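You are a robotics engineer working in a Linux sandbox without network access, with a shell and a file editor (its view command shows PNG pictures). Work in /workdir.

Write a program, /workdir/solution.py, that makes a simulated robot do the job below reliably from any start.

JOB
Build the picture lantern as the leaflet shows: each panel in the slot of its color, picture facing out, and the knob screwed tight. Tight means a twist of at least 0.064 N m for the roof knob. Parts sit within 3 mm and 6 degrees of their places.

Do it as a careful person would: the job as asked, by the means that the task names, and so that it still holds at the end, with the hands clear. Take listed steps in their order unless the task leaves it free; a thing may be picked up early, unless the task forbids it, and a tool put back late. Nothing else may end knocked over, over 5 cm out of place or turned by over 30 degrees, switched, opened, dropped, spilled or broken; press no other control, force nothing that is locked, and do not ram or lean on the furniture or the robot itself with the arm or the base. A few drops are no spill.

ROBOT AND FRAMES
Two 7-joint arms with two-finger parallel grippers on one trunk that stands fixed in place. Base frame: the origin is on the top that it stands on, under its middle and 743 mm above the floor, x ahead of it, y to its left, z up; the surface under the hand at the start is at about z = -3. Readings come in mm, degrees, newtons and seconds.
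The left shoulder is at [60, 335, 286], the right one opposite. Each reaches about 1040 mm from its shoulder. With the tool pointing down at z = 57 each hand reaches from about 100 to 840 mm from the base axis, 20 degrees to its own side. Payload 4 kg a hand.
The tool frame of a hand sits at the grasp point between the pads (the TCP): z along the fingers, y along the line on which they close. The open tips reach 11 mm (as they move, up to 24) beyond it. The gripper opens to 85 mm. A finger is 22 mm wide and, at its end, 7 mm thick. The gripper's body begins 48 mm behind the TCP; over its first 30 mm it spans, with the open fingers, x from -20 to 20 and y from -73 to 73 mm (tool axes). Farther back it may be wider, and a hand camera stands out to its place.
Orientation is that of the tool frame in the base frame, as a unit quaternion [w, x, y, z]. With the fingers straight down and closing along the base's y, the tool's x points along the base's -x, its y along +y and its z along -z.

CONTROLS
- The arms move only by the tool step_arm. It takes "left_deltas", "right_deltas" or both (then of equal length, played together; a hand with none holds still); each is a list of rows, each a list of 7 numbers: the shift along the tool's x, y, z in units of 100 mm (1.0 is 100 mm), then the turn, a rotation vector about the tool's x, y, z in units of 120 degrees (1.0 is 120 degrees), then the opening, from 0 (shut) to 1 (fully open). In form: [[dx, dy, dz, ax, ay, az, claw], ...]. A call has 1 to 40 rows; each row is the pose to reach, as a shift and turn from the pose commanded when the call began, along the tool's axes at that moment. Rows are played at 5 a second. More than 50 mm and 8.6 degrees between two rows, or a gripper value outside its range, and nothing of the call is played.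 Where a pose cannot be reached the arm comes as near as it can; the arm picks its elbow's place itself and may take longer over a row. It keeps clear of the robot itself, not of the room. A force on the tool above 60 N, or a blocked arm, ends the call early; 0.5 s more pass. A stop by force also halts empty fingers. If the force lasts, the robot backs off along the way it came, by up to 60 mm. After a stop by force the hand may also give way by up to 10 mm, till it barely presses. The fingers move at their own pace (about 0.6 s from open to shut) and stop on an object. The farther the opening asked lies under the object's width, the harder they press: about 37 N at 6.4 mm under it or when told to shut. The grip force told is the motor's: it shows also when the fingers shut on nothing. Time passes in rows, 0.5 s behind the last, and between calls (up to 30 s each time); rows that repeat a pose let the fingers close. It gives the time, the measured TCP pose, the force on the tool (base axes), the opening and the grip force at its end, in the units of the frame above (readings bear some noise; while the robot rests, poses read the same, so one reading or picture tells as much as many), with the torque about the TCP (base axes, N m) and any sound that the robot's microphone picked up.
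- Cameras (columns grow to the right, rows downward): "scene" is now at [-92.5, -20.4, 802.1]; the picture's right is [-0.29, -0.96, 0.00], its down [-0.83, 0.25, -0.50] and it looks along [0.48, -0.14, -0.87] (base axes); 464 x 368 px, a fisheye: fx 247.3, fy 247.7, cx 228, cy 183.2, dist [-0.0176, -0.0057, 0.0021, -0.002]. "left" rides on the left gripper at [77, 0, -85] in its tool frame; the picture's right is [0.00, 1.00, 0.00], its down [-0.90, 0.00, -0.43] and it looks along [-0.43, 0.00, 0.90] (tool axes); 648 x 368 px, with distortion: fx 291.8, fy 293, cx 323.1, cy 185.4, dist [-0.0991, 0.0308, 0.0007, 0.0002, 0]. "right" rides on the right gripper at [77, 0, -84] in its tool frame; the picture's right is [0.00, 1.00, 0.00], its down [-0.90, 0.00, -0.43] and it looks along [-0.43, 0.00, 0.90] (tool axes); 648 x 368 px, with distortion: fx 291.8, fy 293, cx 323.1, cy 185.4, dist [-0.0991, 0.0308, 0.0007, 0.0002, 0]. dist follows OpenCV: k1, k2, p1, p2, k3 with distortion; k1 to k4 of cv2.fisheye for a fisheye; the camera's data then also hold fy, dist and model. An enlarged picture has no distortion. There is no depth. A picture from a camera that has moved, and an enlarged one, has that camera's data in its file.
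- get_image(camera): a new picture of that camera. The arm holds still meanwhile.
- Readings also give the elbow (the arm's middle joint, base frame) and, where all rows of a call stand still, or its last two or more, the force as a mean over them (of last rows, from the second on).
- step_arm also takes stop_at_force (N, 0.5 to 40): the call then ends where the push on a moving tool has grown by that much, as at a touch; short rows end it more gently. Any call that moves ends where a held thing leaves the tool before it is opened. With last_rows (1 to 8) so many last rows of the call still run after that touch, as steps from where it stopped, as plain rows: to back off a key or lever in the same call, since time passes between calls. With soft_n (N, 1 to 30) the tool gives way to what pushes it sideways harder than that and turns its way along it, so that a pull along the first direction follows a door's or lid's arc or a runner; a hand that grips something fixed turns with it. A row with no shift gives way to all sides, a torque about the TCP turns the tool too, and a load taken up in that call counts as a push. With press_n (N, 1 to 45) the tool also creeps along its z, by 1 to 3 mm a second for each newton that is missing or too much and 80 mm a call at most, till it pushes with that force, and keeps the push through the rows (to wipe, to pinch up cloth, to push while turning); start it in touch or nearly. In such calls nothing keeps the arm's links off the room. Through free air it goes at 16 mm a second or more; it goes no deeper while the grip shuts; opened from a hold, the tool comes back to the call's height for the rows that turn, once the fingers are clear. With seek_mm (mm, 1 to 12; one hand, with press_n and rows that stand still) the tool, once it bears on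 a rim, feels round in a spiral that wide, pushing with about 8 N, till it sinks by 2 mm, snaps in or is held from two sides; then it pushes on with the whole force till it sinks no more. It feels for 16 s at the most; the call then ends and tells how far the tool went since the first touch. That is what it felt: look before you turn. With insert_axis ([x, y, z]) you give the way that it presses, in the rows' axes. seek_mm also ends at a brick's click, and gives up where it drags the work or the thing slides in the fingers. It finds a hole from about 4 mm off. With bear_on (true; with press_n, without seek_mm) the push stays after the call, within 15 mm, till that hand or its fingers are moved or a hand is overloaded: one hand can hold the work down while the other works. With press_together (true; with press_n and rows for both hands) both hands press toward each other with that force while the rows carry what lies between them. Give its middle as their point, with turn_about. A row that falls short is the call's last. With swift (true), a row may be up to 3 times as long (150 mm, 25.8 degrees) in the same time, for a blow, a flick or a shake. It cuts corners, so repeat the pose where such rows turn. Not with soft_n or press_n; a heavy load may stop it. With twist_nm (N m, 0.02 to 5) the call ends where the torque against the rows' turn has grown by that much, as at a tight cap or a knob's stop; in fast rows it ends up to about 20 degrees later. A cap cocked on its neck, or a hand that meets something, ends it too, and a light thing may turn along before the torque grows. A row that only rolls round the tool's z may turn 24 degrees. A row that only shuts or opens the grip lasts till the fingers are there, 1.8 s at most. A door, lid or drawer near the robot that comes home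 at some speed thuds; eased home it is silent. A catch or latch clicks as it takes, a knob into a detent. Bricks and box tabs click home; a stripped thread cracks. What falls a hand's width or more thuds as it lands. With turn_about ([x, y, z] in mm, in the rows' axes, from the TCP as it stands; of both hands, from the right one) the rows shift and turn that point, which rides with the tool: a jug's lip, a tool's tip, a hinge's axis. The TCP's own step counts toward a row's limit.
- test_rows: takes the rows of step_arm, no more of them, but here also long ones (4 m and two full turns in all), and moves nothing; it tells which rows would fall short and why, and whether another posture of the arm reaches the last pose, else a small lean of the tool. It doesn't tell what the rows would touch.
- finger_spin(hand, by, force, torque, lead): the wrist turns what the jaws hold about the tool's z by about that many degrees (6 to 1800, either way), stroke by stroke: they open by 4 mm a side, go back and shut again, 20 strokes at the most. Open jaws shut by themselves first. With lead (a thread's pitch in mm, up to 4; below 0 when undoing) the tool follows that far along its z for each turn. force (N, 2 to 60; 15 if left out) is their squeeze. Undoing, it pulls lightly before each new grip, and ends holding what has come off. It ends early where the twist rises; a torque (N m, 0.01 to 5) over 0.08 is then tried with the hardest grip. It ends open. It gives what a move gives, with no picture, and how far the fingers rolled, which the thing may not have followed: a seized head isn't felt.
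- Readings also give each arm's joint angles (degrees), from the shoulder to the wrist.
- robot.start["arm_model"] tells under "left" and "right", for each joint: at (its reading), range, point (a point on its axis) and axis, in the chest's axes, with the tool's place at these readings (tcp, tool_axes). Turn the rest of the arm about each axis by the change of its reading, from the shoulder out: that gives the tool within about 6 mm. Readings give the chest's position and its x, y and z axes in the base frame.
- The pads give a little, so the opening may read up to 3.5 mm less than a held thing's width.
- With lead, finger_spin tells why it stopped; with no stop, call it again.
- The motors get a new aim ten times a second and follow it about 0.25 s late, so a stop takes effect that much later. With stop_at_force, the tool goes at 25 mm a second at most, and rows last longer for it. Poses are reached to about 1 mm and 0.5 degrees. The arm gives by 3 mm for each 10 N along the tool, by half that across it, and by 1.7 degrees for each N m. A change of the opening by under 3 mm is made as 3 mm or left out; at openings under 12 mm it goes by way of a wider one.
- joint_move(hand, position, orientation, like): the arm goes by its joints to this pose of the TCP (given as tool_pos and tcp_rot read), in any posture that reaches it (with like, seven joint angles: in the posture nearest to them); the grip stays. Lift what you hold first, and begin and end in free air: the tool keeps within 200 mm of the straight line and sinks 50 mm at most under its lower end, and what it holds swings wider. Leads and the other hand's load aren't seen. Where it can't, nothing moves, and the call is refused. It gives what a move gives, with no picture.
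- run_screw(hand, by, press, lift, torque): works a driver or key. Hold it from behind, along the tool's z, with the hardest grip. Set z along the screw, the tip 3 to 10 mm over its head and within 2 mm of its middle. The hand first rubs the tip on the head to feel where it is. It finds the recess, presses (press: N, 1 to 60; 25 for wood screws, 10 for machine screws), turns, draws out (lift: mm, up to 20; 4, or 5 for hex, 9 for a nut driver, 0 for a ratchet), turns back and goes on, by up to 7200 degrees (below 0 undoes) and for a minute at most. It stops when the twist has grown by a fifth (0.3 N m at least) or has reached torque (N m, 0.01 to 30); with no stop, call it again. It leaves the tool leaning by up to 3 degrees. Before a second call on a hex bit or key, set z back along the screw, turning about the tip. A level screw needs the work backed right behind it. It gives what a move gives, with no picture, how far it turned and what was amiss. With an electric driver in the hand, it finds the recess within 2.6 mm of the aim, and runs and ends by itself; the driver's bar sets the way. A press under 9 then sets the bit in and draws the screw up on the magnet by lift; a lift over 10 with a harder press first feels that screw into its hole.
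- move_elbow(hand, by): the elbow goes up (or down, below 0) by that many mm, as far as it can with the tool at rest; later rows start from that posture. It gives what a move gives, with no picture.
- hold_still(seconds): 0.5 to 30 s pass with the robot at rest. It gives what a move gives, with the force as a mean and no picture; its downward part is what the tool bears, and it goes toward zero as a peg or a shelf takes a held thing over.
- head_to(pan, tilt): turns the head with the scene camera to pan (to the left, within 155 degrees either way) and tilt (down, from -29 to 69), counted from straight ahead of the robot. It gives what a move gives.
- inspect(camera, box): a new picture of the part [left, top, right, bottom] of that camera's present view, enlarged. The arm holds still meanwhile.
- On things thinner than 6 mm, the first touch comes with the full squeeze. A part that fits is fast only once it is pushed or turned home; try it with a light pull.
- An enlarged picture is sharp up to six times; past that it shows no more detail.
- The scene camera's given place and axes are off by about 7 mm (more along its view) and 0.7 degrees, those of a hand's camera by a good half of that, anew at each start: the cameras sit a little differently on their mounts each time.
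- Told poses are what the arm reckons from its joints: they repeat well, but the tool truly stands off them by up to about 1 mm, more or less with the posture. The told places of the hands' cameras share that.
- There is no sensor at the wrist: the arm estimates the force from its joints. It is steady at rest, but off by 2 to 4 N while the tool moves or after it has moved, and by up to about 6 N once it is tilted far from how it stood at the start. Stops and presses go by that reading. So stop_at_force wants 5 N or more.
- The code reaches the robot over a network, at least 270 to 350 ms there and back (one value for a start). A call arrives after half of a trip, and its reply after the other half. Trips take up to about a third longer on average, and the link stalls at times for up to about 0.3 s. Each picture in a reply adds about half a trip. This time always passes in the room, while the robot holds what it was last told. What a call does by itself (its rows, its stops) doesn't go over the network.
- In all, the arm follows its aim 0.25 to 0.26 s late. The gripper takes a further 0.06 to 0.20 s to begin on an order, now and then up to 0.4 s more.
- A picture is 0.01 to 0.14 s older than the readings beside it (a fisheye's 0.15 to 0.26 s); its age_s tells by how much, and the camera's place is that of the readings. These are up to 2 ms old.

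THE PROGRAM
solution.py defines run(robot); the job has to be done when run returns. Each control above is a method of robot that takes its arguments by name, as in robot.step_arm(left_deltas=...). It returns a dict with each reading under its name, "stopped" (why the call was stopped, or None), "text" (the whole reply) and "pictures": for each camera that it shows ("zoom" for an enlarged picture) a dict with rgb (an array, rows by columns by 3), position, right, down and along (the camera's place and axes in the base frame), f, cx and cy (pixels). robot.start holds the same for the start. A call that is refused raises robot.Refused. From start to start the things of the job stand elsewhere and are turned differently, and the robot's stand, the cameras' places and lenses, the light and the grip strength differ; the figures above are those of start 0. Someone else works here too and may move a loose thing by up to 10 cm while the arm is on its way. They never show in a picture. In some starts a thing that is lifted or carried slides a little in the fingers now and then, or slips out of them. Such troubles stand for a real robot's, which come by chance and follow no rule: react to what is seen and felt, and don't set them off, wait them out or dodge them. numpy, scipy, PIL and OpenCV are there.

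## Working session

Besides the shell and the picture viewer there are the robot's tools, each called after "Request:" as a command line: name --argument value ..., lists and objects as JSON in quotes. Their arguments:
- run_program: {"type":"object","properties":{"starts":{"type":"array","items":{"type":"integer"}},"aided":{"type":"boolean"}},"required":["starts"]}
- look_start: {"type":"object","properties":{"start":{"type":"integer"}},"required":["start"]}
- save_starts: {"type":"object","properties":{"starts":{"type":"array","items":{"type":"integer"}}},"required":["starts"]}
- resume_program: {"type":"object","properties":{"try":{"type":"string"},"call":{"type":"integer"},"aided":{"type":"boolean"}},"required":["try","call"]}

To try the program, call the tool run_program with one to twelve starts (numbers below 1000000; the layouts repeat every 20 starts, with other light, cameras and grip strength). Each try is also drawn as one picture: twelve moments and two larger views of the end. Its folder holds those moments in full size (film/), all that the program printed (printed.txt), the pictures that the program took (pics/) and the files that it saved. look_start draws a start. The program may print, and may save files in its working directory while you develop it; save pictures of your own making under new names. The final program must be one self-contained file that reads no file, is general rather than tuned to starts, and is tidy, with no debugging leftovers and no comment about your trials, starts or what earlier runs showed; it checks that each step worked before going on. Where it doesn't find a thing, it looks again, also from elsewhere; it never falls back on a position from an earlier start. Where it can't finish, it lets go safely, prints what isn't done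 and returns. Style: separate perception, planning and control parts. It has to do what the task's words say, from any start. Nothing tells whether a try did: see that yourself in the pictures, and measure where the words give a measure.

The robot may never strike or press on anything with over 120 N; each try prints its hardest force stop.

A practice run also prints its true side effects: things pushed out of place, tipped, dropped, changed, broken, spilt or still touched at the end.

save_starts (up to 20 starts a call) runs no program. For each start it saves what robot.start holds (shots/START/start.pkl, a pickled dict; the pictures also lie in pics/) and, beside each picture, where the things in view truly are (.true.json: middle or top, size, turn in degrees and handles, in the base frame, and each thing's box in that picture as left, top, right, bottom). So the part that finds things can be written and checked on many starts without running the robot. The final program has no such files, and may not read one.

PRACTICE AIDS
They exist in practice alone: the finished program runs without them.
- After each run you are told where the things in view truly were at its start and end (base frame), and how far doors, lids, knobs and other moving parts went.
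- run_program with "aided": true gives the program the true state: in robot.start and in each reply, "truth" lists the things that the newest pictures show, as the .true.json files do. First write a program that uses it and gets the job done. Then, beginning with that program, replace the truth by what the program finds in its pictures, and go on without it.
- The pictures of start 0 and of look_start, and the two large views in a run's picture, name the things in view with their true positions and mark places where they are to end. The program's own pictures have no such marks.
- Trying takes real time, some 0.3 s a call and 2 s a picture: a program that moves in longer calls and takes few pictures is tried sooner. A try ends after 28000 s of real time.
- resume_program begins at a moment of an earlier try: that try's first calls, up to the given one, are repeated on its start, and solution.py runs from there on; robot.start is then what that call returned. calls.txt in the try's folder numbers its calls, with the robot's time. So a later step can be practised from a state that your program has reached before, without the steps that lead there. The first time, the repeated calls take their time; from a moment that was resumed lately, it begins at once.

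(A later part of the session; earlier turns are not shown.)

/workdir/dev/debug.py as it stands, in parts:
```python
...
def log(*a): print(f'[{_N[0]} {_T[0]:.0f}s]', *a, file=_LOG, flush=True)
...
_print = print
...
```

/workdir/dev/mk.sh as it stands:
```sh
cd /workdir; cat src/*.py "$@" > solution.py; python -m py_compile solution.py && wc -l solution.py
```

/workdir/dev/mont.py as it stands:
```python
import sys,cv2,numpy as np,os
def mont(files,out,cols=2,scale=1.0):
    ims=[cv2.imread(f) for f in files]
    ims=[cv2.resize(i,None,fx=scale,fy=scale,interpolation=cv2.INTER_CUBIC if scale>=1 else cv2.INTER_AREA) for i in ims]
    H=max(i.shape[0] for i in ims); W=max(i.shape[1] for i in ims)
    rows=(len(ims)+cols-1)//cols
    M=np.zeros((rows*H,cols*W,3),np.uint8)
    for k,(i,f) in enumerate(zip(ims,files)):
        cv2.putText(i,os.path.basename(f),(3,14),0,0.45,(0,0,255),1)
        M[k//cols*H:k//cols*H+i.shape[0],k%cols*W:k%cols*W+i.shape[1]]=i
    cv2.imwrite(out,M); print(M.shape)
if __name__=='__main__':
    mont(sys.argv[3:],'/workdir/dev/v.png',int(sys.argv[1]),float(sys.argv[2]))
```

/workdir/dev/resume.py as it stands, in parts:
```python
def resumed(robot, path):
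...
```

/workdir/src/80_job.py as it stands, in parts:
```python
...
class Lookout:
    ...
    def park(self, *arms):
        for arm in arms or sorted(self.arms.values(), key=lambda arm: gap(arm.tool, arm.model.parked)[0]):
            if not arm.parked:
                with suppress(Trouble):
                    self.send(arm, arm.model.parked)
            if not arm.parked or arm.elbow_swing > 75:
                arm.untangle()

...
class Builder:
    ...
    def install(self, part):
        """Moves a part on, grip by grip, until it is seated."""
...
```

Request:
run_program --starts '[106,21,85,81]'

```text
start 106: the program ran to its end; ended at 1071 s after 484 calls; force stops 0; side effects: none; picture: runs/056_start106/film.png
truly, at the start (base frame, mm): tulip panel middle [363.0, -3.0, 48.0], turned -85.0 degrees; sun panel middle [334.0, 311.0, 48.0], turned -85.0 degrees; leaf panel middle [344.0, 207.0, 48.0], turned -85.0 degrees; snowflake panel middle [372.0, -107.0, 48.0], turned -85.0 degrees; battery tea light middle [229.0, 282.0, 26.0], turned -51.0 degrees; lantern roof middle [181.0, -28.0, 34.0], turned -165.0 degrees; roof knob middle [196.0, -141.0, 20.0], turned 17.0 degrees; lantern leaflet middle [549.0, 116.0, 132.0], turned -85.0 degrees; yellow t-shirt middle [374.0, 543.0, 33.0], its own corners (two of the hem, then the upper outer ends) [[387.0, 478.0, 1.0], [378.0, 526.0, 1.0], [471.0, 585.0, 1.0], [307.0, 482.0, 1.0]], the middle of its top edge [380.0, 622.0, 1.0], 19% lying open; lantern board middle [286.0, 96.0, 10.0], turned -85.0 degrees; lantern base middle [236.0, 91.0, 17.0], turned -85.0 degrees; folded yellow t-shirt middle [471.0, -331.0, 39.0], turned -84.0 degrees; folded yellow t-shirt middle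 [482.0, -337.0, 18.0], turned -86.0 degrees; shirts board middle [470.0, -334.0, 4.0], turned -85.0 degrees
truly, at the end (base frame, mm): tulip panel middle [200.0, 89.0, 52.0], turned -86.0 degrees; sun panel middle [238.0, 54.0, 52.0], turned 4.0 degrees; leaf panel middle [273.0, 94.0, 52.0], turned 94.0 degrees; lantern roof middle [235.0, 92.0, 109.0], turned -176.0 degrees; roof knob middle [235.0, 92.0, 140.0], turned 64.0 degrees; yellow t-shirt middle [374.0, 543.0, 33.0], its own corners (two of the hem, then the upper outer ends) [[387.0, 478.0, 1.0], [378.0, 526.0, 1.0], [471.0, 585.0, 1.0], [307.0, 482.0, 1.0]], the middle of its top edge [380.0, 622.0, 1.0], 19% lying open; folded yellow t-shirt middle [471.0, -331.0, 39.0], turned -84.0 degrees; folded yellow t-shirt middle [482.0, -337.0, 18.0], turned -86.0 degrees; shirts board middle [470.0, -334.0, 4.0], turned -85.0 degrees; lantern leaflet middle [549.0, 116.0, 132.0], turned -85.0 degrees
Trying again: the knob has moved.

start 21: the program ran to its end; ended at 1165 s after 503 calls; force stops 0; side effects: none; picture: runs/056_start21/film.png
truly, at the start (base frame, mm): tulip panel middle [360.0, -32.0, 45.0], turned -93.0 degrees; sun panel middle [377.0, 283.0, 45.0], turned -93.0 degrees; leaf panel middle [372.0, 178.0, 45.0], turned -93.0 degrees; snowflake panel middle [354.0, -137.0, 45.0], turned -93.0 degrees; battery tea light middle [245.0, 301.0, 23.0], turned 66.0 degrees; lantern roof middle [196.0, -56.0, 31.0], turned -150.0 degrees; roof knob middle [145.0, -202.0, 9.0], turned -42.0 degrees; lantern leaflet middle [571.0, 51.0, 129.0], turned -99.0 degrees; lantern board middle [298.0, 77.0, 7.0], turned -93.0 degrees; lantern base middle [248.0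, 79.0, 14.0], turned -93.0 degrees; yellow t-shirt middle [450.0, 506.0, 30.0], its own corners (two of the hem, then the upper outer ends) [[453.0, 440.0, -2.0], [451.0, 489.0, -2.0], [552.0, 534.0, -2.0], [375.0, 456.0, -2.0]], the middle of its top edge [468.0, 584.0, -2.0], 19% lying open; folded yellow t-shirt middle [420.0, -372.0, 36.0], turned -92.0 degrees; folded yellow t-shirt middle [430.0, -381.0, 15.0], turned -94.0 degrees
truly, at the end (base frame, mm): tulip panel middle [211.0, 82.0, 49.0], turned -94.0 degrees; sun panel middle [245.0, 42.0, 49.0], turned -4.0 degrees; leaf panel middle [285.0, 77.0, 49.0], turned 86.0 degrees; snowflake panel middle [250.0, 115.0, 49.0], turned 176.0 degrees; battery tea light middle [248.0, 80.0, 36.0], turned 56.0 degrees; lantern roof middle [248.0, 79.0, 106.0], turned -94.0 degrees; roof knob middle [248.0, 79.0, 137.0], turned 147.0 degrees; yellow t-shirt middle [450.0, 506.0, 30.0], its own corners (two of the hem, then the upper outer ends) [[453.0, 440.0, -2.0], [451.0, 489.0, -2.0], [552.0, 534.0, -2.0], [375.0, 456.0, -2.0]], the middle of its top edge [468.0, 584.0, -2.0], 19% lying open; folded yellow t-shirt middle [420.0, -372.0, 36.0], turned -92.0 degrees; folded yellow t-shirt middle [430.0, -381.0, 15.0], turned -94.0 degrees; shirts board middle [419.0, -376.0, 1.0], turned -93.0 degrees
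Trying again: the knob slipped out of the fingers.

start 85: the program ran to its end; ended at 1049 s after 452 calls; force stops 0; side effects: none; picture: runs/056_start85/film.png
truly, at the start (base frame, mm): tulip panel middle [355.0, -101.0, 44.0], turned -86.0 degrees; sun panel middle [331.0, 213.0, 44.0], turned -86.0 degrees; leaf panel middle [339.0, 108.0, 44.0], turned -86.0 degrees; snowflake panel middle [363.0, -206.0, 44.0], turned -86.0 degrees; battery tea light middle [192.0, 92.0, 22.0], turned 163.0 degrees; lantern roof middle [173.0, -167.0, 30.0], turned 175.0 degrees; roof knob middle [234.0, -255.0, 16.0], turned -41.0 degrees; folded yellow t-shirt middle [459.0, -431.0, 35.0], turned -84.0 degrees; folded yellow t-shirt middle [470.0, -438.0, 14.0], turned -87.0 degrees; shirts board middle [458.0, -435.0, 0.0], turned -86.0 degrees; lantern leaflet middle [536.0, -65.0, 128.0], turned -85.0 degrees; lantern board middle [279.0, -2.0, 6.0], turned -86.0 degrees; lantern base middle [229.0, -6.0, 13.0], turned -86.0 degrees; yellow t-shirt middle [374.0, 444.0, 29.0], its own corners (two of the hem, then the upper outer ends) [[385.0, 379.0, -3.0], [377.0, 427.0, -3.0], [470.0, 485.0, -3.0], [305.0, 384.0, -3.0]], the middle of its top edge [381.0, 523.0, -3.0], 19% lying open
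truly, at the end (base frame, mm): tulip panel middle [192.0, -8.0, 47.0], turned -86.0 degrees; sun panel middle [233.0, -43.0, 47.0], turned 4.0 degrees; leaf panel middle [265.0, -3.0, 48.0], turned 94.0 degrees; snowflake panel middle [227.0, 31.0, 48.0], turned -176.0 degrees; battery tea light middle [230.0, -5.0, 35.0], turned 154.0 degrees; lantern roof middle [229.0, -5.0, 105.0], turned -175.0 degrees; roof knob middle [229.0, -5.0, 136.0], turned -56.0 degrees; folded yellow t-shirt middle [459.0, -431.0, 35.0], turned -84.0 degrees; yellow t-shirt middle [374.0, 444.0, 29.0], its own corners (two of the hem, then the upper outer ends) [[385.0, 379.0, -3.0], [377.0, 427.0, -3.0], [470.0, 485.0, -3.0], [305.0, 384.0, -3.0]], the middle of its top edge [381.0, 523.0, -3.0], 19% lying open; folded yellow t-shirt middle [470.0, -438.0, 14.0], turned -87.0 degrees; shirts board middle [458.0, -435.0, 0.0], turned -86.0 degrees

start 81: the program ran to its end; ended at 992 s after 432 calls; force stops 0; side effects: none; picture: runs/056_start81/film.png
truly, at the start (base frame, mm): tulip panel middle [360.0, -32.0, 45.0], turned -93.0 degrees; sun panel middle [377.0, 283.0, 45.0], turned -93.0 degrees; leaf panel middle [372.0, 178.0, 45.0], turned -93.0 degrees; snowflake panel middle [354.0, -137.0, 45.0], turned -93.0 degrees; battery tea light middle [245.0, 301.0, 23.0], turned 66.0 degrees; lantern roof middle [196.0, -56.0, 31.0], turned -150.0 degrees; roof knob middle [145.0, -202.0, 9.0], turned -42.0 degrees; yellow t-shirt middle [450.0, 506.0, 30.0], its own corners (two of the hem, then the upper outer ends) [[453.0, 440.0, -2.0], [451.0, 489.0, -2.0], [552.0, 534.0, -2.0], [375.0, 456.0, -2.0]], the middle of its top edge [468.0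, 584.0, -2.0], 19% lying open; lantern leaflet middle [571.0, 51.0, 129.0], turned -99.0 degrees; lantern board middle [298.0, 77.0, 7.0], turned -93.0 degrees; lantern base middle [248.0, 79.0, 14.0], turned -93.0 degrees; folded yellow t-shirt middle [420.0, -372.0, 36.0], turned -92.0 degrees; folded yellow t-shirt middle [430.0, -381.0, 15.0], turned -94.0 degrees; shirts board middle [419.0, -376.0, 1.0], turned -93.0 degrees
truly, at the end (base frame, mm): tulip panel middle [211.0, 82.0, 49.0], turned -94.0 degrees; sun panel middle [246.0, 44.0, 49.0], turned -4.0 degrees; leaf panel middle [286.0, 77.0, 48.0], turned 86.0 degrees; lantern roof middle [249.0, 80.0, 106.0], turned -94.0 degrees; roof knob middle [249.0, 80.0, 137.0], turned -139.0 degrees; yellow t-shirt middle [450.0, 506.0, 30.0], its own corners (two of the hem, then the upper outer ends) [[453.0, 440.0, -2.0], [451.0, 489.0, -2.0], [552.0, 534.0, -2.0], [375.0, 456.0, -2.0]], the middle of its top edge [468.0, 584.0, -2.0], 19% lying open; folded yellow t-shirt middle [420.0, -372.0, 36.0], turned -92.0 degrees; folded yellow t-shirt middle [430.0, -381.0, 15.0], turned -94.0 degrees; shirts board middle [419.0, -376.0, 1.0], turned -93.0 degrees
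```

```bash
cd /workdir && ls dev/*res*; cat $(ls -t dev/*res*.py | head -1) | head -30; ls runs/050_start21/state* runs/050_start85/state* runs/056_start106/state* | grep -E "orange|yellow|tea" | tr '\n' ' '; sed -n '183,186p' runs/051_start106/calls.txt
```

```text
dev/resume.py
dev/t_res.py

def run(robot):
    try:
        b = resumed(robot, '/workdir/runs/027_start46/state_254_orange.pkl')
        part = b.pending[0]
        for _ in range(3):
            try:
                if b.transfer(part): break
            except Trouble as t:
                print(t); b.let_go(part)
        b.lookout.park()
    except Exception: log(traceback.format_exc()); _print('CRASH')
runs/050_start21/state_139_orange.pkl runs/050_start21/state_171_orange.pkl runs/050_start21/state_197_orange.pkl runs/050_start21/state_225_orange.pkl runs/050_start21/state_250_orange.pkl runs/050_start21/state_291_orange.pkl runs/050_start21/state_364_yellow.pkl runs/050_start21/state_385_yellow.pkl runs/050_start21/state_68_tea.pkl runs/050_start21/state_96_tea.pkl runs/050_start85/state_108_orange.pkl runs/050_start85/state_191_yellow.pkl runs/050_start85/state_217_yellow.pkl runs/050_start85/state_240_yellow.pkl runs/050_start85/state_268_yellow.pkl runs/050_start85/state_292_yellow.pkl runs/050_start85/state_325_yellow.pkl runs/050_start85/state_67_tea.pkl runs/056_start106/state_128_orange.pkl runs/056_start106/state_207_yellow.pkl runs/056_start106/state_67_tea.pkl 183 344.9 s inspect
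184 345.4 s inspect
185 352.6 s step_arm
186 353.6 s step_arm
```

```bash
cd /workdir && cat dev/resume.py; ls runs/056_start106/state*blue*; cat > dev/t_res.py <<'E'

def run(robot):
    try:
        import glob
        f = glob.glob('/workdir/runs/056_start106/state*blue*')[0] if robot.start['time_s'] < 346 and robot.start['time_s'] > 344 else '/workdir/runs/050_start85/state_268_yellow.pkl'
        b = resumed(robot, f)
        b.install(b.pending[0])
        b.lookout.park()
    except Exception: log(traceback.format_exc()); _print('CRASH')
E
sh dev/mk.sh dev/debug.py dev/resume.py dev/t_res.py
```

```text
def resumed(robot, path):
    st = pickle.load(open(path, 'rb'))
    spy = _Spy(robot); spy.start = st['start']
    b = Builder(spy)
    r = spy.hold_still(seconds=0.5)
    for a in b.arms.values():
        a.reading = r; a.camera.correction = st['corr'][a.side]; a.opening = st['openings'][a.side]
    b.lookout.head.correction = st['corr']['scene']
    for p in [b.bench.base] + b.bench.parts: p.pose = st['poses'][p.name]
    b.pending = [p for p in b.bench.parts if p.name in st['pending']]
    _B[0] = b
    return b
runs/056_start106/state_169_blue.pkl
1932 solution.py
```

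Request:
resume_program --try "051_start106" --call 184

```text
start 106: the program ran to its end; ended at 1069 s after 332 calls; force stops 0; side effects: none; picture: runs/057_start106/film.png
truly, at the start (base frame, mm): tulip panel middle [363.0, -3.0, 48.0], turned -85.0 degrees; sun panel middle [334.0, 311.0, 48.0], turned -85.0 degrees; leaf panel middle [344.0, 207.0, 48.0], turned -85.0 degrees; snowflake panel middle [372.0, -107.0, 48.0], turned -85.0 degrees; battery tea light middle [229.0, 282.0, 26.0], turned -51.0 degrees; lantern roof middle [181.0, -28.0, 34.0], turned -165.0 degrees; roof knob middle [196.0, -141.0, 20.0], turned 17.0 degrees; lantern leaflet middle [549.0, 116.0, 132.0], turned -85.0 degrees; yellow t-shirt middle [374.0, 543.0, 33.0], its own corners (two of the hem, then the upper outer ends) [[387.0, 478.0, 1.0], [378.0, 526.0, 1.0], [471.0, 585.0, 1.0], [307.0, 482.0, 1.0]], the middle of its top edge [380.0, 622.0, 1.0], 19% lying open; lantern board middle [286.0, 96.0, 10.0], turned -85.0 degrees; lantern base middle [236.0, 91.0, 17.0], turned -85.0 degrees; folded yellow t-shirt middle [471.0, -331.0, 39.0], turned -84.0 degrees; folded yellow t-shirt middle [482.0, -337.0, 18.0], turned -86.0 degrees; shirts board middle [470.0, -334.0, 4.0], turned -85.0 degrees
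truly, at the end (base frame, mm): tulip panel middle [362.0, -3.0, 48.0], turned -85.0 degrees; sun panel middle [332.0, 312.0, 48.0], turned -85.0 degrees; leaf panel middle [271.0, 95.0, 52.0], turned 95.0 degrees; snowflake panel middle [232.0, 127.0, 52.0], turned -175.0 degrees; battery tea light middle [235.0, 92.0, 39.0], turned -68.0 degrees; lantern roof middle [181.0, -28.0, 34.0], turned -165.0 degrees; roof knob middle [196.0, -141.0, 20.0], turned 17.0 degrees; yellow t-shirt middle [374.0, 543.0, 33.0], its own corners (two of the hem, then the upper outer ends) [[387.0, 478.0, 1.0], [378.0, 526.0, 1.0], [471.0, 585.0, 1.0], [307.0, 482.0, 1.0]], the middle of its top edge [380.0, 622.0, 1.0], 19% lying open; folded yellow t-shirt middle [471.0, -331.0, 39.0], turned -84.0 degrees; folded yellow t-shirt middle [482.0, -337.0, 18.0], turned -86.0 degrees; shirts board middle [470.0, -334.0, 4.0], turned -85.0 degrees; lantern leaflet middle [549.0, 116.0, 132.0], turned -85.0 degrees
Trying again: the blue panel slipped out of the fingers.
Trying again: the right hand did not get hold of the blue panel.
Trying again: the blue panel slipped out of the fingers.
Trying again: the blue panel slipped out of the fingers.
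Trying again: the blue panel slipped out of the fingers.
```

Request:
resume_program --try "050_start85" --call 268

```text
start 85: the program ran to its end; ended at 784 s after 103 calls; force stops 0; side effects: none; picture: runs/058_start85/film.png
truly, at the start (base frame, mm): tulip panel middle [355.0, -101.0, 44.0], turned -86.0 degrees; sun panel middle [331.0, 213.0, 44.0], turned -86.0 degrees; leaf panel middle [339.0, 108.0, 44.0], turned -86.0 degrees; snowflake panel middle [363.0, -206.0, 44.0], turned -86.0 degrees; battery tea light middle [192.0, 92.0, 22.0], turned 163.0 degrees; lantern roof middle [173.0, -167.0, 30.0], turned 175.0 degrees; roof knob middle [234.0, -255.0, 16.0], turned -41.0 degrees; folded yellow t-shirt middle [459.0, -431.0, 35.0], turned -84.0 degrees; folded yellow t-shirt middle [470.0, -438.0, 14.0], turned -87.0 degrees; shirts board middle [458.0, -435.0, 0.0], turned -86.0 degrees; lantern leaflet middle [536.0, -65.0, 128.0], turned -85.0 degrees; lantern board middle [279.0, -2.0, 6.0], turned -86.0 degrees; lantern base middle [229.0, -6.0, 13.0], turned -86.0 degrees; yellow t-shirt middle [374.0, 444.0, 29.0], its own corners (two of the hem, then the upper outer ends) [[385.0, 379.0, -3.0], [377.0, 427.0, -3.0], [470.0, 485.0, -3.0], [305.0, 384.0, -3.0]], the middle of its top edge [381.0, 523.0, -3.0], 19% lying open
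truly, at the end (base frame, mm): tulip panel middle [355.0, -102.0, 43.0], turned -86.0 degrees; sun panel middle [232.0, -43.0, 48.0], turned 5.0 degrees; leaf panel middle [265.0, -4.0, 48.0], turned 95.0 degrees; snowflake panel middle [226.0, 30.0, 48.0], turned -175.0 degrees; battery tea light middle [230.0, -7.0, 35.0], turned 156.0 degrees; lantern roof middle [173.0, -167.0, 30.0], turned 175.0 degrees; roof knob middle [234.0, -255.0, 16.0], turned -41.0 degrees; folded yellow t-shirt middle [459.0, -431.0, 35.0], turned -84.0 degrees; yellow t-shirt middle [374.0, 444.0, 29.0], its own corners (two of the hem, then the upper outer ends) [[385.0, 379.0, -3.0], [377.0, 427.0, -3.0], [470.0, 485.0, -3.0], [305.0, 384.0, -3.0]], the middle of its top edge [381.0, 523.0, -3.0], 19% lying open; folded yellow t-shirt middle [470.0, -438.0, 14.0], turned -87.0 degrees; shirts board middle [458.0, -435.0, 0.0], turned -86.0 degrees
```

```bash
cd /workdir && for r in 057_start106 058_start85; do grep -E "\] plan|opening (59|73|-3) |trouble|STOP.*left the" runs/$r/log.txt | sed -E 's/ +/ /g; s/\[ /[/g; s/ [0-9]+s\]/]/; s/ (yaw|tilt) [-0-9.]+//g; s/final (True|False) //; s/step_arm stopped in//' | cut -c1-95; done
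```

```text
[24] plan right c17.8 w 66 85 pitch 90 leans 1 0 to base [314.4 -137.4 12. ]
[33] opening 59 65.9 [224.2 210.7 25.6] [-1.2, 1.0, 0.3] grip 21.6
[34] STOP  row 3 (right hand): the held thing left the tool
[34] trouble: the blue panel slipped out of the fingers
[48] plan right c18.2 w 66 85 pitch 90 leans 0 0 to base [327.6 -121.6 12. ]
[55] opening 59 59.5 [227.4 168.2 26.7] [-1.7, 0.4, 2.2] grip 1.5
[56] trouble: the right hand did not get hold of the blue panel
[78] plan right c17.9 w 66 85 pitch 90 leans 0 0 to base [263.8 274.5 12. ]
[85] opening 59 65.9 [198.8 261. 25.2] [-4.7, -0.5, 6.1] grip 21.7
[105] plan right c12.0 w 66 85 pitch 45 leans 44 45 to rack [345.3 206.1 8. ]
[114] opening 59 65.9 [204.6 233.3 28.8] [-2.6, -0.1, 2.5] grip 21.5
[116] STOP  row 26 (right hand): the held thing left the tool
[116] trouble: the right hand was stopped: stopped in row 26 (right hand): the held thing left 
[116] trouble: the blue panel slipped out of the fingers
[139] plan right c14.3 w 66 74 pitch 60 leans 33 60 to rack [345.2 206.1 8. ]
[148] opening 59 65.9 [341.4 118. 29.6] [-1.9, -0.6, 3.6] grip 21.5
[179] plan right c0.6 w 4 26 pitch 0 leans 4 0 to base [231.4 127.1 12. ]
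[187] opening -3 3.8 [340.8 206.9 79.1] [-1.0, 0.3, 0.4] grip 31.9
[189] STOP  row 9 (right hand): the held thing left the tool
[189] trouble: the right hand was stopped: stopped in row 9 (right hand): the held thing left t
[189] trouble: the blue panel slipped out of the fingers
[212] plan right c17.4 w 66 85 pitch 90 leans 0 0 to base [247.7 287.8 12. ]
[219] opening 59 65.9 [253.6 259.2 25.4] [-1.6, 1.9, 2.9] grip 21.5
[237] plan right c12.1 w 66 85 pitch 45 leans 45 45 to rack [345.1 206.2 8. ]
[244] opening 59 65.9 [215.3 222. 28.1] [-1.2, -1.0, 0.3] grip 21.4
[246] STOP  row 4 (right hand): the held thing left the tool
[246] trouble: the right hand was stopped: stopped in row 4 (right hand): the held thing left t
[246] trouble: the blue panel slipped out of the fingers
[259] plan right c12.7 w 66 85 pitch 45 leans 45 45 to rack [345.1 206.2 8. ]
[267] opening 59 65.9 [231.1 256.7 27.9] [-0.9, 0.0, -0.3] grip 21.8
[297] plan left c0.6 w 4 26 pitch 0 leans 1 0 to base [231.5 127.2 12. ]
[301] opening -3 3.8 [343.4 207.5 79.7] [0.8, -0.2, 1.5] grip 31.5
[15] plan right c16.2 w 66 85 pitch 90 leans 1 0 to base [296.9 160.4 7. ]
[23] opening 59 65.9 [276.3 177.7 21.5] [0.1, -2.3, 1.1] grip 17.2
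[41] plan right c11.5 w 66 85 pitch 45 leans 45 45 to rack [332.8 213.5 3. ]
[50] opening 59 65.9 [224.8 154.6 23.9] [-0.1, -1.2, -1.0] grip 16.8
[78] plan left c1.1 w 4 26 pitch 0 leans 3 0 to base [232.9 -41.3 7. ]
[82] opening -3 4.0 [336.2 212.1 74.9] [-1.0, 0.9, -0.1] grip 24.8
```

```bash
cd /workdir && sh dev/mk.sh && awk 'length>120' solution.py; grep -nEi "truth|pickle|open\(|debug|log\(|start [0-9]|trial|earlier|TODO|imwrite|\.save" solution.py; cp solution.py dev/final_e.py; md5sum solution.py
```

```text
1828 solution.py
4ffdced2ffd53bc6adc2fcd15e2b8e1b  solution.py
```

Request:
run_program --starts '[113,114,115,116,117,118,119,120,121,122]'

```text
start 113: the program ran to its end; ended at 1015 s after 450 calls; force stops 0; side effects: none; picture: runs/059_start113/film.png
truly, at the start (base frame, mm): tulip panel middle [387.0, -153.0, 47.0], turned -94.0 degrees; sun panel middle [407.0, 161.0, 47.0], turned -94.0 degrees; leaf panel middle [400.0, 57.0, 47.0], turned -94.0 degrees; snowflake panel middle [380.0, -258.0, 47.0], turned -94.0 degrees; battery tea light middle [286.0, 209.0, 25.0], turned -119.0 degrees; lantern roof middle [289.0, -166.0, 33.0], turned 43.0 degrees; roof knob middle [230.0, -297.0, 19.0], turned -171.0 degrees; folded yellow t-shirt middle [442.0, -494.0, 38.0], turned -93.0 degrees; lantern leaflet middle [579.0, -87.0, 131.0], turned -89.0 degrees; folded yellow t-shirt middle [453.0, -502.0, 17.0], turned -95.0 degrees; shirts board middle [441.0, -497.0, 3.0], turned -94.0 degrees; lantern board middle [326.0, -44.0, 9.0], turned -94.0 degrees; lantern base middle [276.0, -40.0, 16.0], turned -94.0 degrees; yellow t-shirt middle [483.0, 384.0, 32.0], its own corners (two of the hem, then the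 upper outer ends) [[485.0, 318.0, 0.0], [484.0, 367.0, 0.0], [585.0, 411.0, 0.0], [407.0, 335.0, 0.0]], the middle of its top edge [501.0, 461.0, 0.0], 19% lying open
truly, at the end (base frame, mm): tulip panel middle [239.0, -37.0, 51.0], turned -94.0 degrees; sun panel middle [273.0, -77.0, 51.0], turned -4.0 degrees; leaf panel middle [313.0, -43.0, 51.0], turned 86.0 degrees; snowflake panel middle [279.0, -3.0, 51.0], turned 176.0 degrees; battery tea light middle [276.0, -40.0, 38.0], turned -138.0 degrees; lantern roof middle [276.0, -39.0, 108.0], turned 87.0 degrees; roof knob middle [276.0, -39.0, 139.0], turned 177.0 degrees; folded yellow t-shirt middle [442.0, -494.0, 38.0], turned -93.0 degrees; yellow t-shirt middle [483.0, 384.0, 32.0], its own corners (two of the hem, then the upper outer ends) [[485.0, 318.0, 0.0], [484.0, 367.0, 0.0], [585.0, 411.0, 0.0], [407.0, 335.0, 0.0]], the middle of its top edge [501.0, 461.0, 0.0], 19% lying open; folded yellow t-shirt middle [453.0, -502.0, 17.0], turned -95.0 degrees; shirts board middle [441.0, -497.0, 3.0], turned -94.0 degrees

start 114: the program ran to its end; ended at 1154 s after 505 calls; force stops 0; side effects: none; picture: runs/059_start114/film.png
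truly, at the start (base frame, mm): tulip panel middle [385.0, -115.0, 42.0], turned -86.0 degrees; sun panel middle [361.0, 199.0, 42.0], turned -86.0 degrees; leaf panel middle [369.0, 94.0, 42.0], turned -86.0 degrees; snowflake panel middle [393.0, -220.0, 42.0], turned -86.0 degrees; battery tea light middle [230.0, 184.0, 20.0], turned 104.0 degrees; lantern roof middle [289.0, -186.0, 28.0], turned -72.0 degrees; roof knob middle [162.0, -147.0, 7.0], turned 170.0 degrees; lantern leaflet middle [567.0, 92.0, 127.0], turned -79.0 degrees; folded yellow t-shirt middle [489.0, -445.0, 33.0], turned -84.0 degrees; yellow t-shirt middle [404.0, 430.0, 27.0], its own corners (two of the hem, then the upper outer ends) [[416.0, 365.0, -5.0], [407.0, 413.0, -5.0], [501.0, 471.0, -5.0], [336.0, 371.0, -5.0]], the middle of its top edge [411.0, 509.0, -4.0], 19% lying open; folded yellow t-shirt middle [500.0, -451.0, 12.0], turned -87.0 degrees; lantern board middle [309.0, -16.0, 4.0], turned -86.0 degrees; shirts board middle [488.0, -448.0, -2.0], turned -86.0 degrees; lantern base middle [260.0, -19.0, 11.0], turned -86.0 degrees
truly, at the end (base frame, mm): tulip panel middle [222.0, -22.0, 46.0], turned -87.0 degrees; sun panel middle [262.0, -57.0, 46.0], turned 3.0 degrees; leaf panel middle [297.0, -17.0, 46.0], turned 93.0 degrees; snowflake panel middle [257.0, 18.0, 46.0], turned -177.0 degrees; lantern roof middle [260.0, -19.0, 103.0], turned -87.0 degrees; roof knob middle [260.0, -19.0, 134.0], turned 156.0 degrees; yellow t-shirt middle [404.0, 430.0, 27.0], its own corners (two of the hem, then the upper outer ends) [[416.0, 365.0, -5.0], [407.0, 413.0, -5.0], [501.0, 471.0, -5.0], [336.0, 371.0, -5.0]], the middle of its top edge [411.0, 509.0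, -4.0], 19% lying open; folded yellow t-shirt middle [489.0, -445.0, 33.0], turned -84.0 degrees; folded yellow t-shirt middle [500.0, -451.0, 12.0], turned -87.0 degrees; shirts board middle [488.0, -448.0, -2.0], turned -86.0 degrees
Trying again: the knob slipped out of the fingers.

start 115: the program ran to its end; ended at 1007 s after 438 calls; force stops 0; side effects: none; picture: runs/059_start115/film.png
truly, at the start (base frame, mm): tulip panel middle [390.0, -114.0, 44.0], turned -87.0 degrees; sun panel middle [372.0, 200.0, 44.0], turned -87.0 degrees; leaf panel middle [378.0, 96.0, 44.0], turned -87.0 degrees; snowflake panel middle [396.0, -219.0, 44.0], turned -87.0 degrees; battery tea light middle [208.0, 148.0, 23.0], turned -37.0 degrees; lantern roof middle [299.0, -147.0, 31.0], turned -102.0 degrees; roof knob middle [256.0, -276.0, 16.0], turned -91.0 degrees; lantern leaflet middle [598.0, -82.0, 129.0], turned -85.0 degrees; yellow t-shirt middle [419.0, 430.0, 30.0], its own corners (two of the hem, then the upper outer ends) [[430.0, 366.0, -2.0], [422.0, 414.0, -2.0], [517.0, 470.0, -3.0], [350.0, 372.0, -3.0]], the middle of its top edge [428.0, 510.0, -2.0], 19% lying open; lantern board middle [316.0, -13.0, 6.0], turned -87.0 degrees; lantern base middle [266.0, -16.0, 13.0], turned -87.0 degrees; folded yellow t-shirt middle [487.0, -446.0, 35.0], turned -86.0 degrees; folded yellow t-shirt middle [498.0, -453.0, 14.0], turned -88.0 degrees; shirts board middle [486.0, -449.0, 0.0], turned -87.0 degrees
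truly, at the end (base frame, mm): tulip panel middle [228.0, -18.0, 48.0], turned -88.0 degrees; sun panel middle [267.0, -53.0, 48.0], turned 2.0 degrees; leaf panel middle [303.0, -15.0, 48.0], turned 92.0 degrees; snowflake panel middle [264.0, 20.0, 48.0], turned -178.0 degrees; lantern roof middle [265.0, -16.0, 106.0], turned -88.0 degrees; roof knob middle [265.0, -16.0, 136.0], turned -102.0 degrees; yellow t-shirt middle [419.0, 430.0, 30.0], its own corners (two of the hem, then the upper outer ends) [[430.0, 366.0, -2.0], [422.0, 414.0, -2.0], [517.0, 470.0, -3.0], [350.0, 372.0, -3.0]], the middle of its top edge [428.0, 510.0, -2.0], 19% lying open; folded yellow t-shirt middle [487.0, -446.0, 35.0], turned -86.0 degrees; folded yellow t-shirt middle [498.0, -453.0, 14.0], turned -88.0 degrees; shirts board middle [486.0, -449.0, 0.0], turned -87.0 degrees

start 116: the program ran to its end; ended at 1193 s after 517 calls; force stops 0; side effects: none; picture: runs/059_start116/film.png
truly, at the start (base frame, mm): tulip panel middle [343.0, -197.0, 44.0], turned -96.0 degrees; sun panel middle [375.0, 116.0, 44.0], turned -96.0 degrees; leaf panel middle [364.0, 12.0, 44.0], turned -96.0 degrees; snowflake panel middle [332.0, -301.0, 44.0], turned -96.0 degrees; battery tea light middle [256.0, 138.0, 23.0], turned -82.0 degrees; lantern roof middle [128.0, -215.0, 28.0], turned -109.0 degrees; roof knob middle [242.0, -172.0, 16.0], turned -69.0 degrees; lantern leaflet middle [588.0, 15.0, 129.0], turned -94.0 degrees; folded yellow t-shirt middle [386.0, -540.0, 35.0], turned -95.0 degrees; folded yellow t-shirt middle [396.0, -549.0, 14.0], turned -97.0 degrees; shirts board middle [384.0, -543.0, 0.0], turned -96.0 degrees; lantern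 board middle [286.0, -85.0, 6.0], turned -96.0 degrees; yellow t-shirt middle [459.0, 336.0, 30.0], its own corners (two of the hem, then the upper outer ends) [[459.0, 270.0, -2.0], [459.0, 319.0, -2.0], [561.0, 359.0, -3.0], [381.0, 290.0, -3.0]], the middle of its top edge [480.0, 413.0, -2.0], 19% lying open; lantern base middle [236.0, -80.0, 13.0], turned -96.0 degrees
truly, at the end (base frame, mm): tulip panel middle [199.0, -76.0, 48.0], turned -97.0 degrees; sun panel middle [231.0, -117.0, 48.0], turned -7.0 degrees; leaf panel middle [273.0, -85.0, 48.0], turned 83.0 degrees; battery tea light middle [236.0, -81.0, 36.0], turned -95.0 degrees; lantern roof middle [235.0, -80.0, 106.0], turned -97.0 degrees; roof knob middle [235.0, -80.0, 136.0], turned -68.0 degrees; folded yellow t-shirt middle [386.0, -540.0, 35.0], turned -95.0 degrees; folded yellow t-shirt middle [396.0, -549.0, 14.0], turned -97.0 degrees; yellow t-shirt middle [459.0, 336.0, 30.0], its own corners (two of the hem, then the upper outer ends) [[459.0, 270.0, -2.0], [459.0, 319.0, -2.0], [561.0, 359.0, -3.0], [381.0, 290.0, -3.0]], the middle of its top edge [480.0, 413.0, -2.0], 19% lying open; shirts board middle [384.0, -543.0, 0.0], turned -96.0 degrees
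Trying again: the roof slipped out of the fingers.

start 117: the program ran to its end; ended at 1118 s after 495 calls; force stops 0; side effects: none; picture: runs/059_start117/film.png
truly, at the start (base frame, mm): tulip panel middle [388.0, -123.0, 42.0], turned -86.0 degrees; sun panel middle [367.0, 191.0, 42.0], turned -86.0 degrees; leaf panel middle [374.0, 86.0, 42.0], turned -86.0 degrees; snowflake panel middle [396.0, -228.0, 42.0], turned -86.0 degrees; battery tea light middle [306.0, 263.0, 17.0], turned 136.0 degrees; lantern roof middle [246.0, -143.0, 29.0], turned 0.0 degrees; roof knob middle [146.0, -231.0, 7.0], turned 89.0 degrees; lantern leaflet middle [568.0, 85.0, 127.0], turned -89.0 degrees; folded yellow t-shirt middle [489.0, -454.0, 33.0], turned -85.0 degrees; folded yellow t-shirt middle [501.0, -461.0, 12.0], turned -87.0 degrees; shirts board middle [488.0, -457.0, -2.0], turned -86.0 degrees; yellow t-shirt middle [412.0, 422.0, 28.0], its own corners (two of the hem, then the upper outer ends) [[423.0, 357.0, -4.0], [415.0, 405.0, -4.0], [509.0, 462.0, -5.0], [343.0, 363.0, -5.0]], the middle of its top edge [420.0, 501.0, -4.0], 19% lying open; lantern board middle [313.0, -23.0, 4.0], turned -86.0 degrees; lantern base middle [264.0, -26.0, 11.0], turned -86.0 degrees
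truly, at the end (base frame, mm): tulip panel middle [226.0, -28.0, 46.0], turned -87.0 degrees; sun panel middle [266.0, -64.0, 46.0], turned 3.0 degrees; leaf panel middle [301.0, -24.0, 46.0], turned 93.0 degrees; snowflake panel middle [262.0, 11.0, 46.0], turned -177.0 degrees; battery tea light middle [264.0, -27.0, 34.0], turned 165.0 degrees; lantern roof middle [263.0, -26.0, 104.0], turned 3.0 degrees; roof knob middle [263.0, -26.0, 134.0], turned -11.0 degrees; yellow t-shirt middle [412.0, 422.0, 28.0], its own corners (two of the hem, then the upper outer ends) [[423.0, 357.0, -4.0], [415.0, 405.0, -4.0], [509.0, 462.0, -5.0], [343.0, 363.0, -5.0]], the middle of its top edge [420.0, 501.0, -4.0], 19% lying open; folded yellow t-shirt middle [489.0, -454.0, 33.0], turned -85.0 degrees; folded yellow t-shirt middle [501.0, -461.0, 12.0], turned -87.0 degrees; shirts board middle [488.0, -457.0, -2.0], turned -86.0 degrees

start 118: the program ran to its end; ended at 1130 s after 496 calls; force stops 0; side effects: none; picture: runs/059_start118/film.png
truly, at the start (base frame, mm): tulip panel middle [378.0, -1.0, 47.0], turned -87.0 degrees; sun panel middle [362.0, 313.0, 47.0], turned -87.0 degrees; leaf panel middle [367.0, 209.0, 47.0], turned -87.0 degrees; snowflake panel middle [384.0, -106.0, 47.0], turned -87.0 degrees; battery tea light middle [209.0, 298.0, 26.0], turned -29.0 degrees; lantern roof middle [251.0, -81.0, 34.0], turned -2.0 degrees; roof knob middle [113.0, 38.0, 11.0], turned 161.0 degrees; yellow t-shirt middle [411.0, 543.0, 33.0], its own corners (two of the hem, then the upper outer ends) [[421.0, 478.0, 1.0], [414.0, 526.0, 1.0], [509.0, 582.0, 0.0], [341.0, 486.0, 0.0]], the middle of its top edge [420.0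, 622.0, 1.0], 19% lying open; lantern leaflet middle [578.0, 72.0, 132.0], turned -90.0 degrees; lantern board middle [305.0, 100.0, 9.0], turned -87.0 degrees; lantern base middle [255.0, 98.0, 16.0], turned -87.0 degrees
truly, at the end (base frame, mm): tulip panel middle [217.0, 96.0, 51.0], turned -88.0 degrees; sun panel middle [256.0, 62.0, 51.0], turned 2.0 degrees; lantern roof middle [255.0, 98.0, 109.0], turned 2.0 degrees; roof knob middle [255.0, 98.0, 139.0], turned 152.0 degrees; yellow t-shirt middle [411.0, 543.0, 33.0], its own corners (two of the hem, then the upper outer ends) [[421.0, 478.0, 1.0], [414.0, 526.0, 1.0], [509.0, 582.0, 0.0], [341.0, 486.0, 0.0]], the middle of its top edge [420.0, 622.0, 1.0], 19% lying open; folded yellow t-shirt middle [474.0, -333.0, 38.0], turned -86.0 degrees; folded yellow t-shirt middle [485.0, -340.0, 17.0], turned -88.0 degrees; shirts board middle [473.0, -337.0, 3.0], turned -87.0 degrees
Trying again: the tea light has moved.

start 119: the program ran to its end; ended at 1004 s after 431 calls; force stops 0; side effects: none; picture: runs/059_start119/film.png
truly, at the start (base frame, mm): tulip panel middle [402.0, 31.0, 46.0], turned -83.0 degrees; sun panel middle [364.0, 344.0, 46.0], turned -83.0 degrees; leaf panel middle [377.0, 239.0, 46.0], turned -83.0 degrees; snowflake panel middle [415.0, -73.0, 46.0], turned -83.0 degrees; battery tea light middle [167.0, 275.0, 20.0], turned 73.0 degrees; lantern roof middle [210.0, -12.0, 31.0], turned 8.0 degrees; roof knob middle [255.0, -103.0, 18.0], turned 62.0 degrees; lantern base middle [272.0, 121.0, 15.0], turned -83.0 degrees; lantern board middle [322.0, 127.0, 8.0], turned -83.0 degrees; lantern leaflet middle [580.0, 151.0, 130.0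], turned -86.0 degrees; yellow t-shirt middle [397.0, 576.0, 31.0], its own corners (two of the hem, then the upper outer ends) [[411.0, 512.0, -1.0], [401.0, 560.0, -1.0], [492.0, 622.0, -1.0], [331.0, 514.0, -1.0]], the middle of its top edge [400.0, 656.0, -1.0], 19% lying open; folded yellow t-shirt middle [520.0, -294.0, 37.0], turned -82.0 degrees; folded yellow t-shirt middle [532.0, -300.0, 16.0], turned -84.0 degrees; shirts board middle [520.0, -297.0, 2.0], turned -83.0 degrees
truly, at the end (base frame, mm): tulip panel middle [235.0, 117.0, 50.0], turned -84.0 degrees; sun panel middle [276.0, 84.0, 50.0], turned 6.0 degrees; leaf panel middle [309.0, 125.0, 50.0], turned 96.0 degrees; snowflake panel middle [268.0, 158.0, 50.0], turned -174.0 degrees; lantern roof middle [272.0, 121.0, 107.0], turned 6.0 degrees; roof knob middle [272.0, 121.0, 138.0], turned 51.0 degrees; yellow t-shirt middle [397.0, 576.0, 31.0], its own corners (two of the hem, then the upper outer ends) [[411.0, 512.0, -1.0], [401.0, 560.0, -1.0], [492.0, 622.0, -1.0], [331.0, 514.0, -1.0]], the middle of its top edge [400.0, 656.0, -1.0], 19% lying open; folded yellow t-shirt middle [520.0, -294.0, 37.0], turned -82.0 degrees; folded yellow t-shirt middle [532.0, -300.0, 16.0], turned -84.0 degrees; shirts board middle [520.0, -297.0, 2.0], turned -83.0 degrees; lantern leaflet middle [580.0, 151.0, 130.0], turned -86.0 degrees

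start 120: the program ran to its end; ended at 1035 s after 468 calls; force stops 0; side effects: none; picture: runs/059_start120/film.png
truly, at the start (base frame, mm): tulip panel middle [405.0, -151.0, 40.0], turned -91.0 degrees; sun panel middle [411.0, 164.0, 40.0], turned -91.0 degrees; leaf panel middle [409.0, 59.0, 40.0], turned -91.0 degrees; snowflake panel middle [403.0, -256.0, 40.0], turned -91.0 degrees; battery tea light middle [305.0, 162.0, 19.0], turned -108.0 degrees; lantern roof middle [206.0, -219.0, 25.0], turned -164.0 degrees; roof knob middle [311.0, -136.0, 12.0], turned -159.0 degrees; lantern leaflet middle [624.0, -12.0, 125.0], turned -95.0 degrees; lantern board middle [339.0, -45.0, 2.0], turned -91.0 degrees; lantern base middle [289.0, -44.0, 9.0], turned -91.0 degrees; yellow t-shirt middle [476.0, 390.0, 26.0], its own corners (two of the hem, then the upper outer ends) [[481.0, 324.0, -6.0], [477.0, 373.0, -6.0], [576.0, 422.0, -7.0], [402.0, 337.0, -7.0]], the middle of its top edge [490.0, 468.0, -6.0], 19% lying open; folded yellow t-shirt middle [477.0, -489.0, 31.0], turned -90.0 degrees
truly, at the end (base frame, mm): tulip panel middle [251.0, -42.0, 44.0], turned -92.0 degrees; sun panel middle [287.0, -81.0, 44.0], turned -2.0 degrees; leaf panel middle [326.0, -45.0, 44.0], turned 88.0 degrees; snowflake panel middle [290.0, -6.0, 44.0], turned 178.0 degrees; battery tea light middle [289.0, -44.0, 32.0], turned -122.0 degrees; lantern roof middle [289.0, -43.0, 102.0], turned 178.0 degrees; roof knob middle [289.0, -43.0, 132.0], turned 178.0 degrees; folded yellow t-shirt middle [477.0, -489.0, 31.0], turned -90.0 degrees; yellow t-shirt middle [476.0, 390.0, 26.0], its own corners (two of the hem, then the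 upper outer ends) [[481.0, 324.0, -6.0], [477.0, 373.0, -6.0], [576.0, 422.0, -7.0], [402.0, 337.0, -7.0]], the middle of its top edge [490.0, 468.0, -6.0], 19% lying open; folded yellow t-shirt middle [488.0, -497.0, 10.0], turned -92.0 degrees; shirts board middle [476.0, -492.0, -4.0], turned -91.0 degrees
Trying again: the tea light slipped out of the fingers.

start 121: the program ran to its end; ended at 987 s after 442 calls; force stops 0; side effects: none; picture: runs/059_start121/film.png
truly, at the start (base frame, mm): tulip panel middle [360.0, -32.0, 45.0], turned -93.0 degrees; sun panel middle [377.0, 283.0, 45.0], turned -93.0 degrees; leaf panel middle [372.0, 178.0, 45.0], turned -93.0 degrees; snowflake panel middle [354.0, -137.0, 45.0], turned -93.0 degrees; battery tea light middle [245.0, 301.0, 24.0], turned 66.0 degrees; lantern roof middle [196.0, -56.0, 32.0], turned -150.0 degrees; roof knob middle [145.0, -202.0, 9.0], turned -42.0 degrees; yellow t-shirt middle [450.0, 506.0, 31.0], its own corners (two of the hem, then the upper outer ends) [[453.0, 440.0, -1.0], [451.0, 489.0, -1.0], [552.0, 534.0, -2.0], [375.0, 456.0, -2.0]], the middle of its top edge [468.0, 584.0, -1.0], 19% lying open; lantern leaflet middle [571.0, 51.0, 130.0], turned -99.0 degrees; lantern board middle [298.0, 77.0, 7.0], turned -93.0 degrees; lantern base middle [248.0, 79.0, 14.0], turned -93.0 degrees; folded yellow t-shirt middle [420.0, -372.0, 36.0], turned -92.0 degrees
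truly, at the end (base frame, mm): tulip panel middle [211.0, 82.0, 49.0], turned -94.0 degrees; sun panel middle [245.0, 42.0, 49.0], turned -4.0 degrees; leaf panel middle [285.0, 77.0, 49.0], turned 86.0 degrees; lantern roof middle [248.0, 79.0, 107.0], turned -95.0 degrees; roof knob middle [248.0, 79.0, 137.0], turned -123.0 degrees; yellow t-shirt middle [450.0, 506.0, 31.0], its own corners (two of the hem, then the upper outer ends) [[453.0, 440.0, -1.0], [451.0, 489.0, -1.0], [552.0, 534.0, -2.0], [375.0, 456.0, -2.0]], the middle of its top edge [468.0, 584.0, -1.0], 19% lying open; folded yellow t-shirt middle [420.0, -372.0, 36.0], turned -92.0 degrees; folded yellow t-shirt middle [430.0, -381.0, 15.0], turned -94.0 degrees; shirts board middle [419.0, -376.0, 1.0], turned -93.0 degrees

start 122: the program ran to its end; ended at 1054 s after 456 calls; force stops 0; side effects: none; picture: runs/059_start122/film.png
truly, at the start (base frame, mm): tulip panel middle [406.0, -70.0, 42.0], turned -87.0 degrees; sun panel middle [389.0, 244.0, 42.0], turned -87.0 degrees; leaf panel middle [394.0, 139.0, 42.0], turned -87.0 degrees; snowflake panel middle [412.0, -175.0, 42.0], turned -87.0 degrees; battery tea light middle [238.0, 146.0, 21.0], turned -141.0 degrees; lantern roof middle [251.0, -90.0, 29.0], turned 17.0 degrees; folded yellow t-shirt middle [503.0, -402.0, 33.0], turned -86.0 degrees; lantern leaflet middle [618.0, 126.0, 127.0], turned -90.0 degrees; folded yellow t-shirt middle [514.0, -409.0, 12.0], turned -88.0 degrees; shirts board middle [502.0, -405.0, -2.0], turned -87.0 degrees; lantern board middle [332.0, 31.0, 4.0], turned -87.0 degrees; lantern base middle [282.0, 28.0, 11.0], turned -87.0 degrees; yellow t-shirt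 middle [437.0, 474.0, 28.0], its own corners (two of the hem, then the upper outer ends) [[447.0, 409.0, -4.0], [440.0, 457.0, -4.0], [534.0, 514.0, -5.0], [367.0, 416.0, -5.0]], the middle of its top edge [446.0, 553.0, -4.0], 19% lying open
truly, at the end (base frame, mm): tulip panel middle [244.0, 26.0, 46.0], turned -88.0 degrees; sun panel middle [283.0, -10.0, 46.0], turned 2.0 degrees; leaf panel middle [319.0, 30.0, 46.0], turned 92.0 degrees; snowflake panel middle [281.0, 65.0, 46.0], turned -178.0 degrees; lantern roof middle [282.0, 28.0, 104.0], turned 2.0 degrees; roof knob middle [282.0, 28.0, 134.0], turned 153.0 degrees; yellow t-shirt middle [437.0, 474.0, 28.0], its own corners (two of the hem, then the upper outer ends) [[447.0, 409.0, -4.0], [440.0, 457.0, -4.0], [534.0, 514.0, -5.0], [367.0, 416.0, -5.0]], the middle of its top edge [446.0, 553.0, -4.0], 19% lying open; folded yellow t-shirt middle [503.0, -402.0, 33.0], turned -86.0 degrees; folded yellow t-shirt middle [514.0, -409.0, 12.0], turned -88.0 degrees; shirts board middle [502.0, -405.0, -2.0], turned -87.0 degrees
```

```bash
cd /workdir && md5sum solution.py dev/final_e.py && cat dev/pc.py && ls runs | tail -12 && tail -60 runs/059_start118/calls.txt | cut -c1-160 && cat runs/059_start118/printed.txt | tail -30
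```

```text
4ffdced2ffd53bc6adc2fcd15e2b8e1b  solution.py
4ffdced2ffd53bc6adc2fcd15e2b8e1b  dev/final_e.py
"""pc.py run start cols scale call... : montage of the pictures of these calls"""
import sys,glob,subprocess
def pics(run,start):
    d=f'/workdir/runs/{run}_start{start}'
    calls=[int(l.split()[0]) for l in open(d+'/calls.txt') if l.split()[-1]=='inspect']
    fs=sorted(glob.glob(d+'/pics/*_zoom.png'),key=lambda f:int(f.split('/')[-1].split('_')[0]))
    return dict(zip(calls[-len(fs):],fs))
if __name__=='__main__':
    m=pics(*sys.argv[1:3])
    subprocess.run(['python','/workdir/dev/mont.py',*sys.argv[3:5],*[m[int(c)] for c in sys.argv[5:] if int(c) in m]])
057_start106
058_start85
059_start113
059_start114
059_start115
059_start116
059_start117
059_start118
059_start119
059_start120
059_start121
059_start122
437 958.5 s step_arm
438 966.9 s finger_spin
439 967.2 s inspect
440 967.8 s inspect
441 968.3 s inspect
442 974.3 s step_arm
443 982.8 s finger_spin
444 983.1 s inspect
445 983.6 s inspect
446 984.1 s inspect
447 990.1 s step_arm
448 998.5 s finger_spin
449 998.9 s inspect
450 999.4 s inspect
451 999.9 s inspect
452 1006.0 s step_arm
453 1014.5 s finger_spin
454 1014.9 s inspect
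455 1015.4 s inspect
456 1015.9 s inspect
457 1022.0 s step_arm
458 1030.3 s finger_spin
459 1030.7 s inspect
460 1031.2 s inspect
461 1031.7 s inspect
462 1038.0 s step_arm
463 1046.2 s finger_spin
464 1046.5 s inspect
465 1047.0 s inspect
466 1047.5 s inspect
467 1053.6 s step_arm
468 1067.5 s finger_spin
469 1067.8 s inspect
470 1068.4 s inspect
471 1068.9 s inspect
472 1076.8 s step_arm
473 1089.3 s finger_spin
474 1089.6 s inspect
475 1090.1 s inspect
476 1090.7 s inspect
477 1098.4 s step_arm
478 1099.8 s step_arm
479 1100.2 s inspect
480 1100.7 s inspect
481 1101.2 s inspect
482 1105.2 s step_arm
483 1105.5 s inspect
484 1106.0 s inspect
485 1106.6 s inspect
486 1110.7 s step_arm
487 1112.5 s step_arm
488 1112.8 s inspect
489 1113.3 s inspect
490 1113.8 s inspect
491 1116.1 s inspect
492 1116.6 s inspect
493 1117.1 s inspect
494 1123.0 s step_arm
495 1124.7 s move_elbow
496 1130.2 s step_arm
Trying again: the tea light has moved.
```

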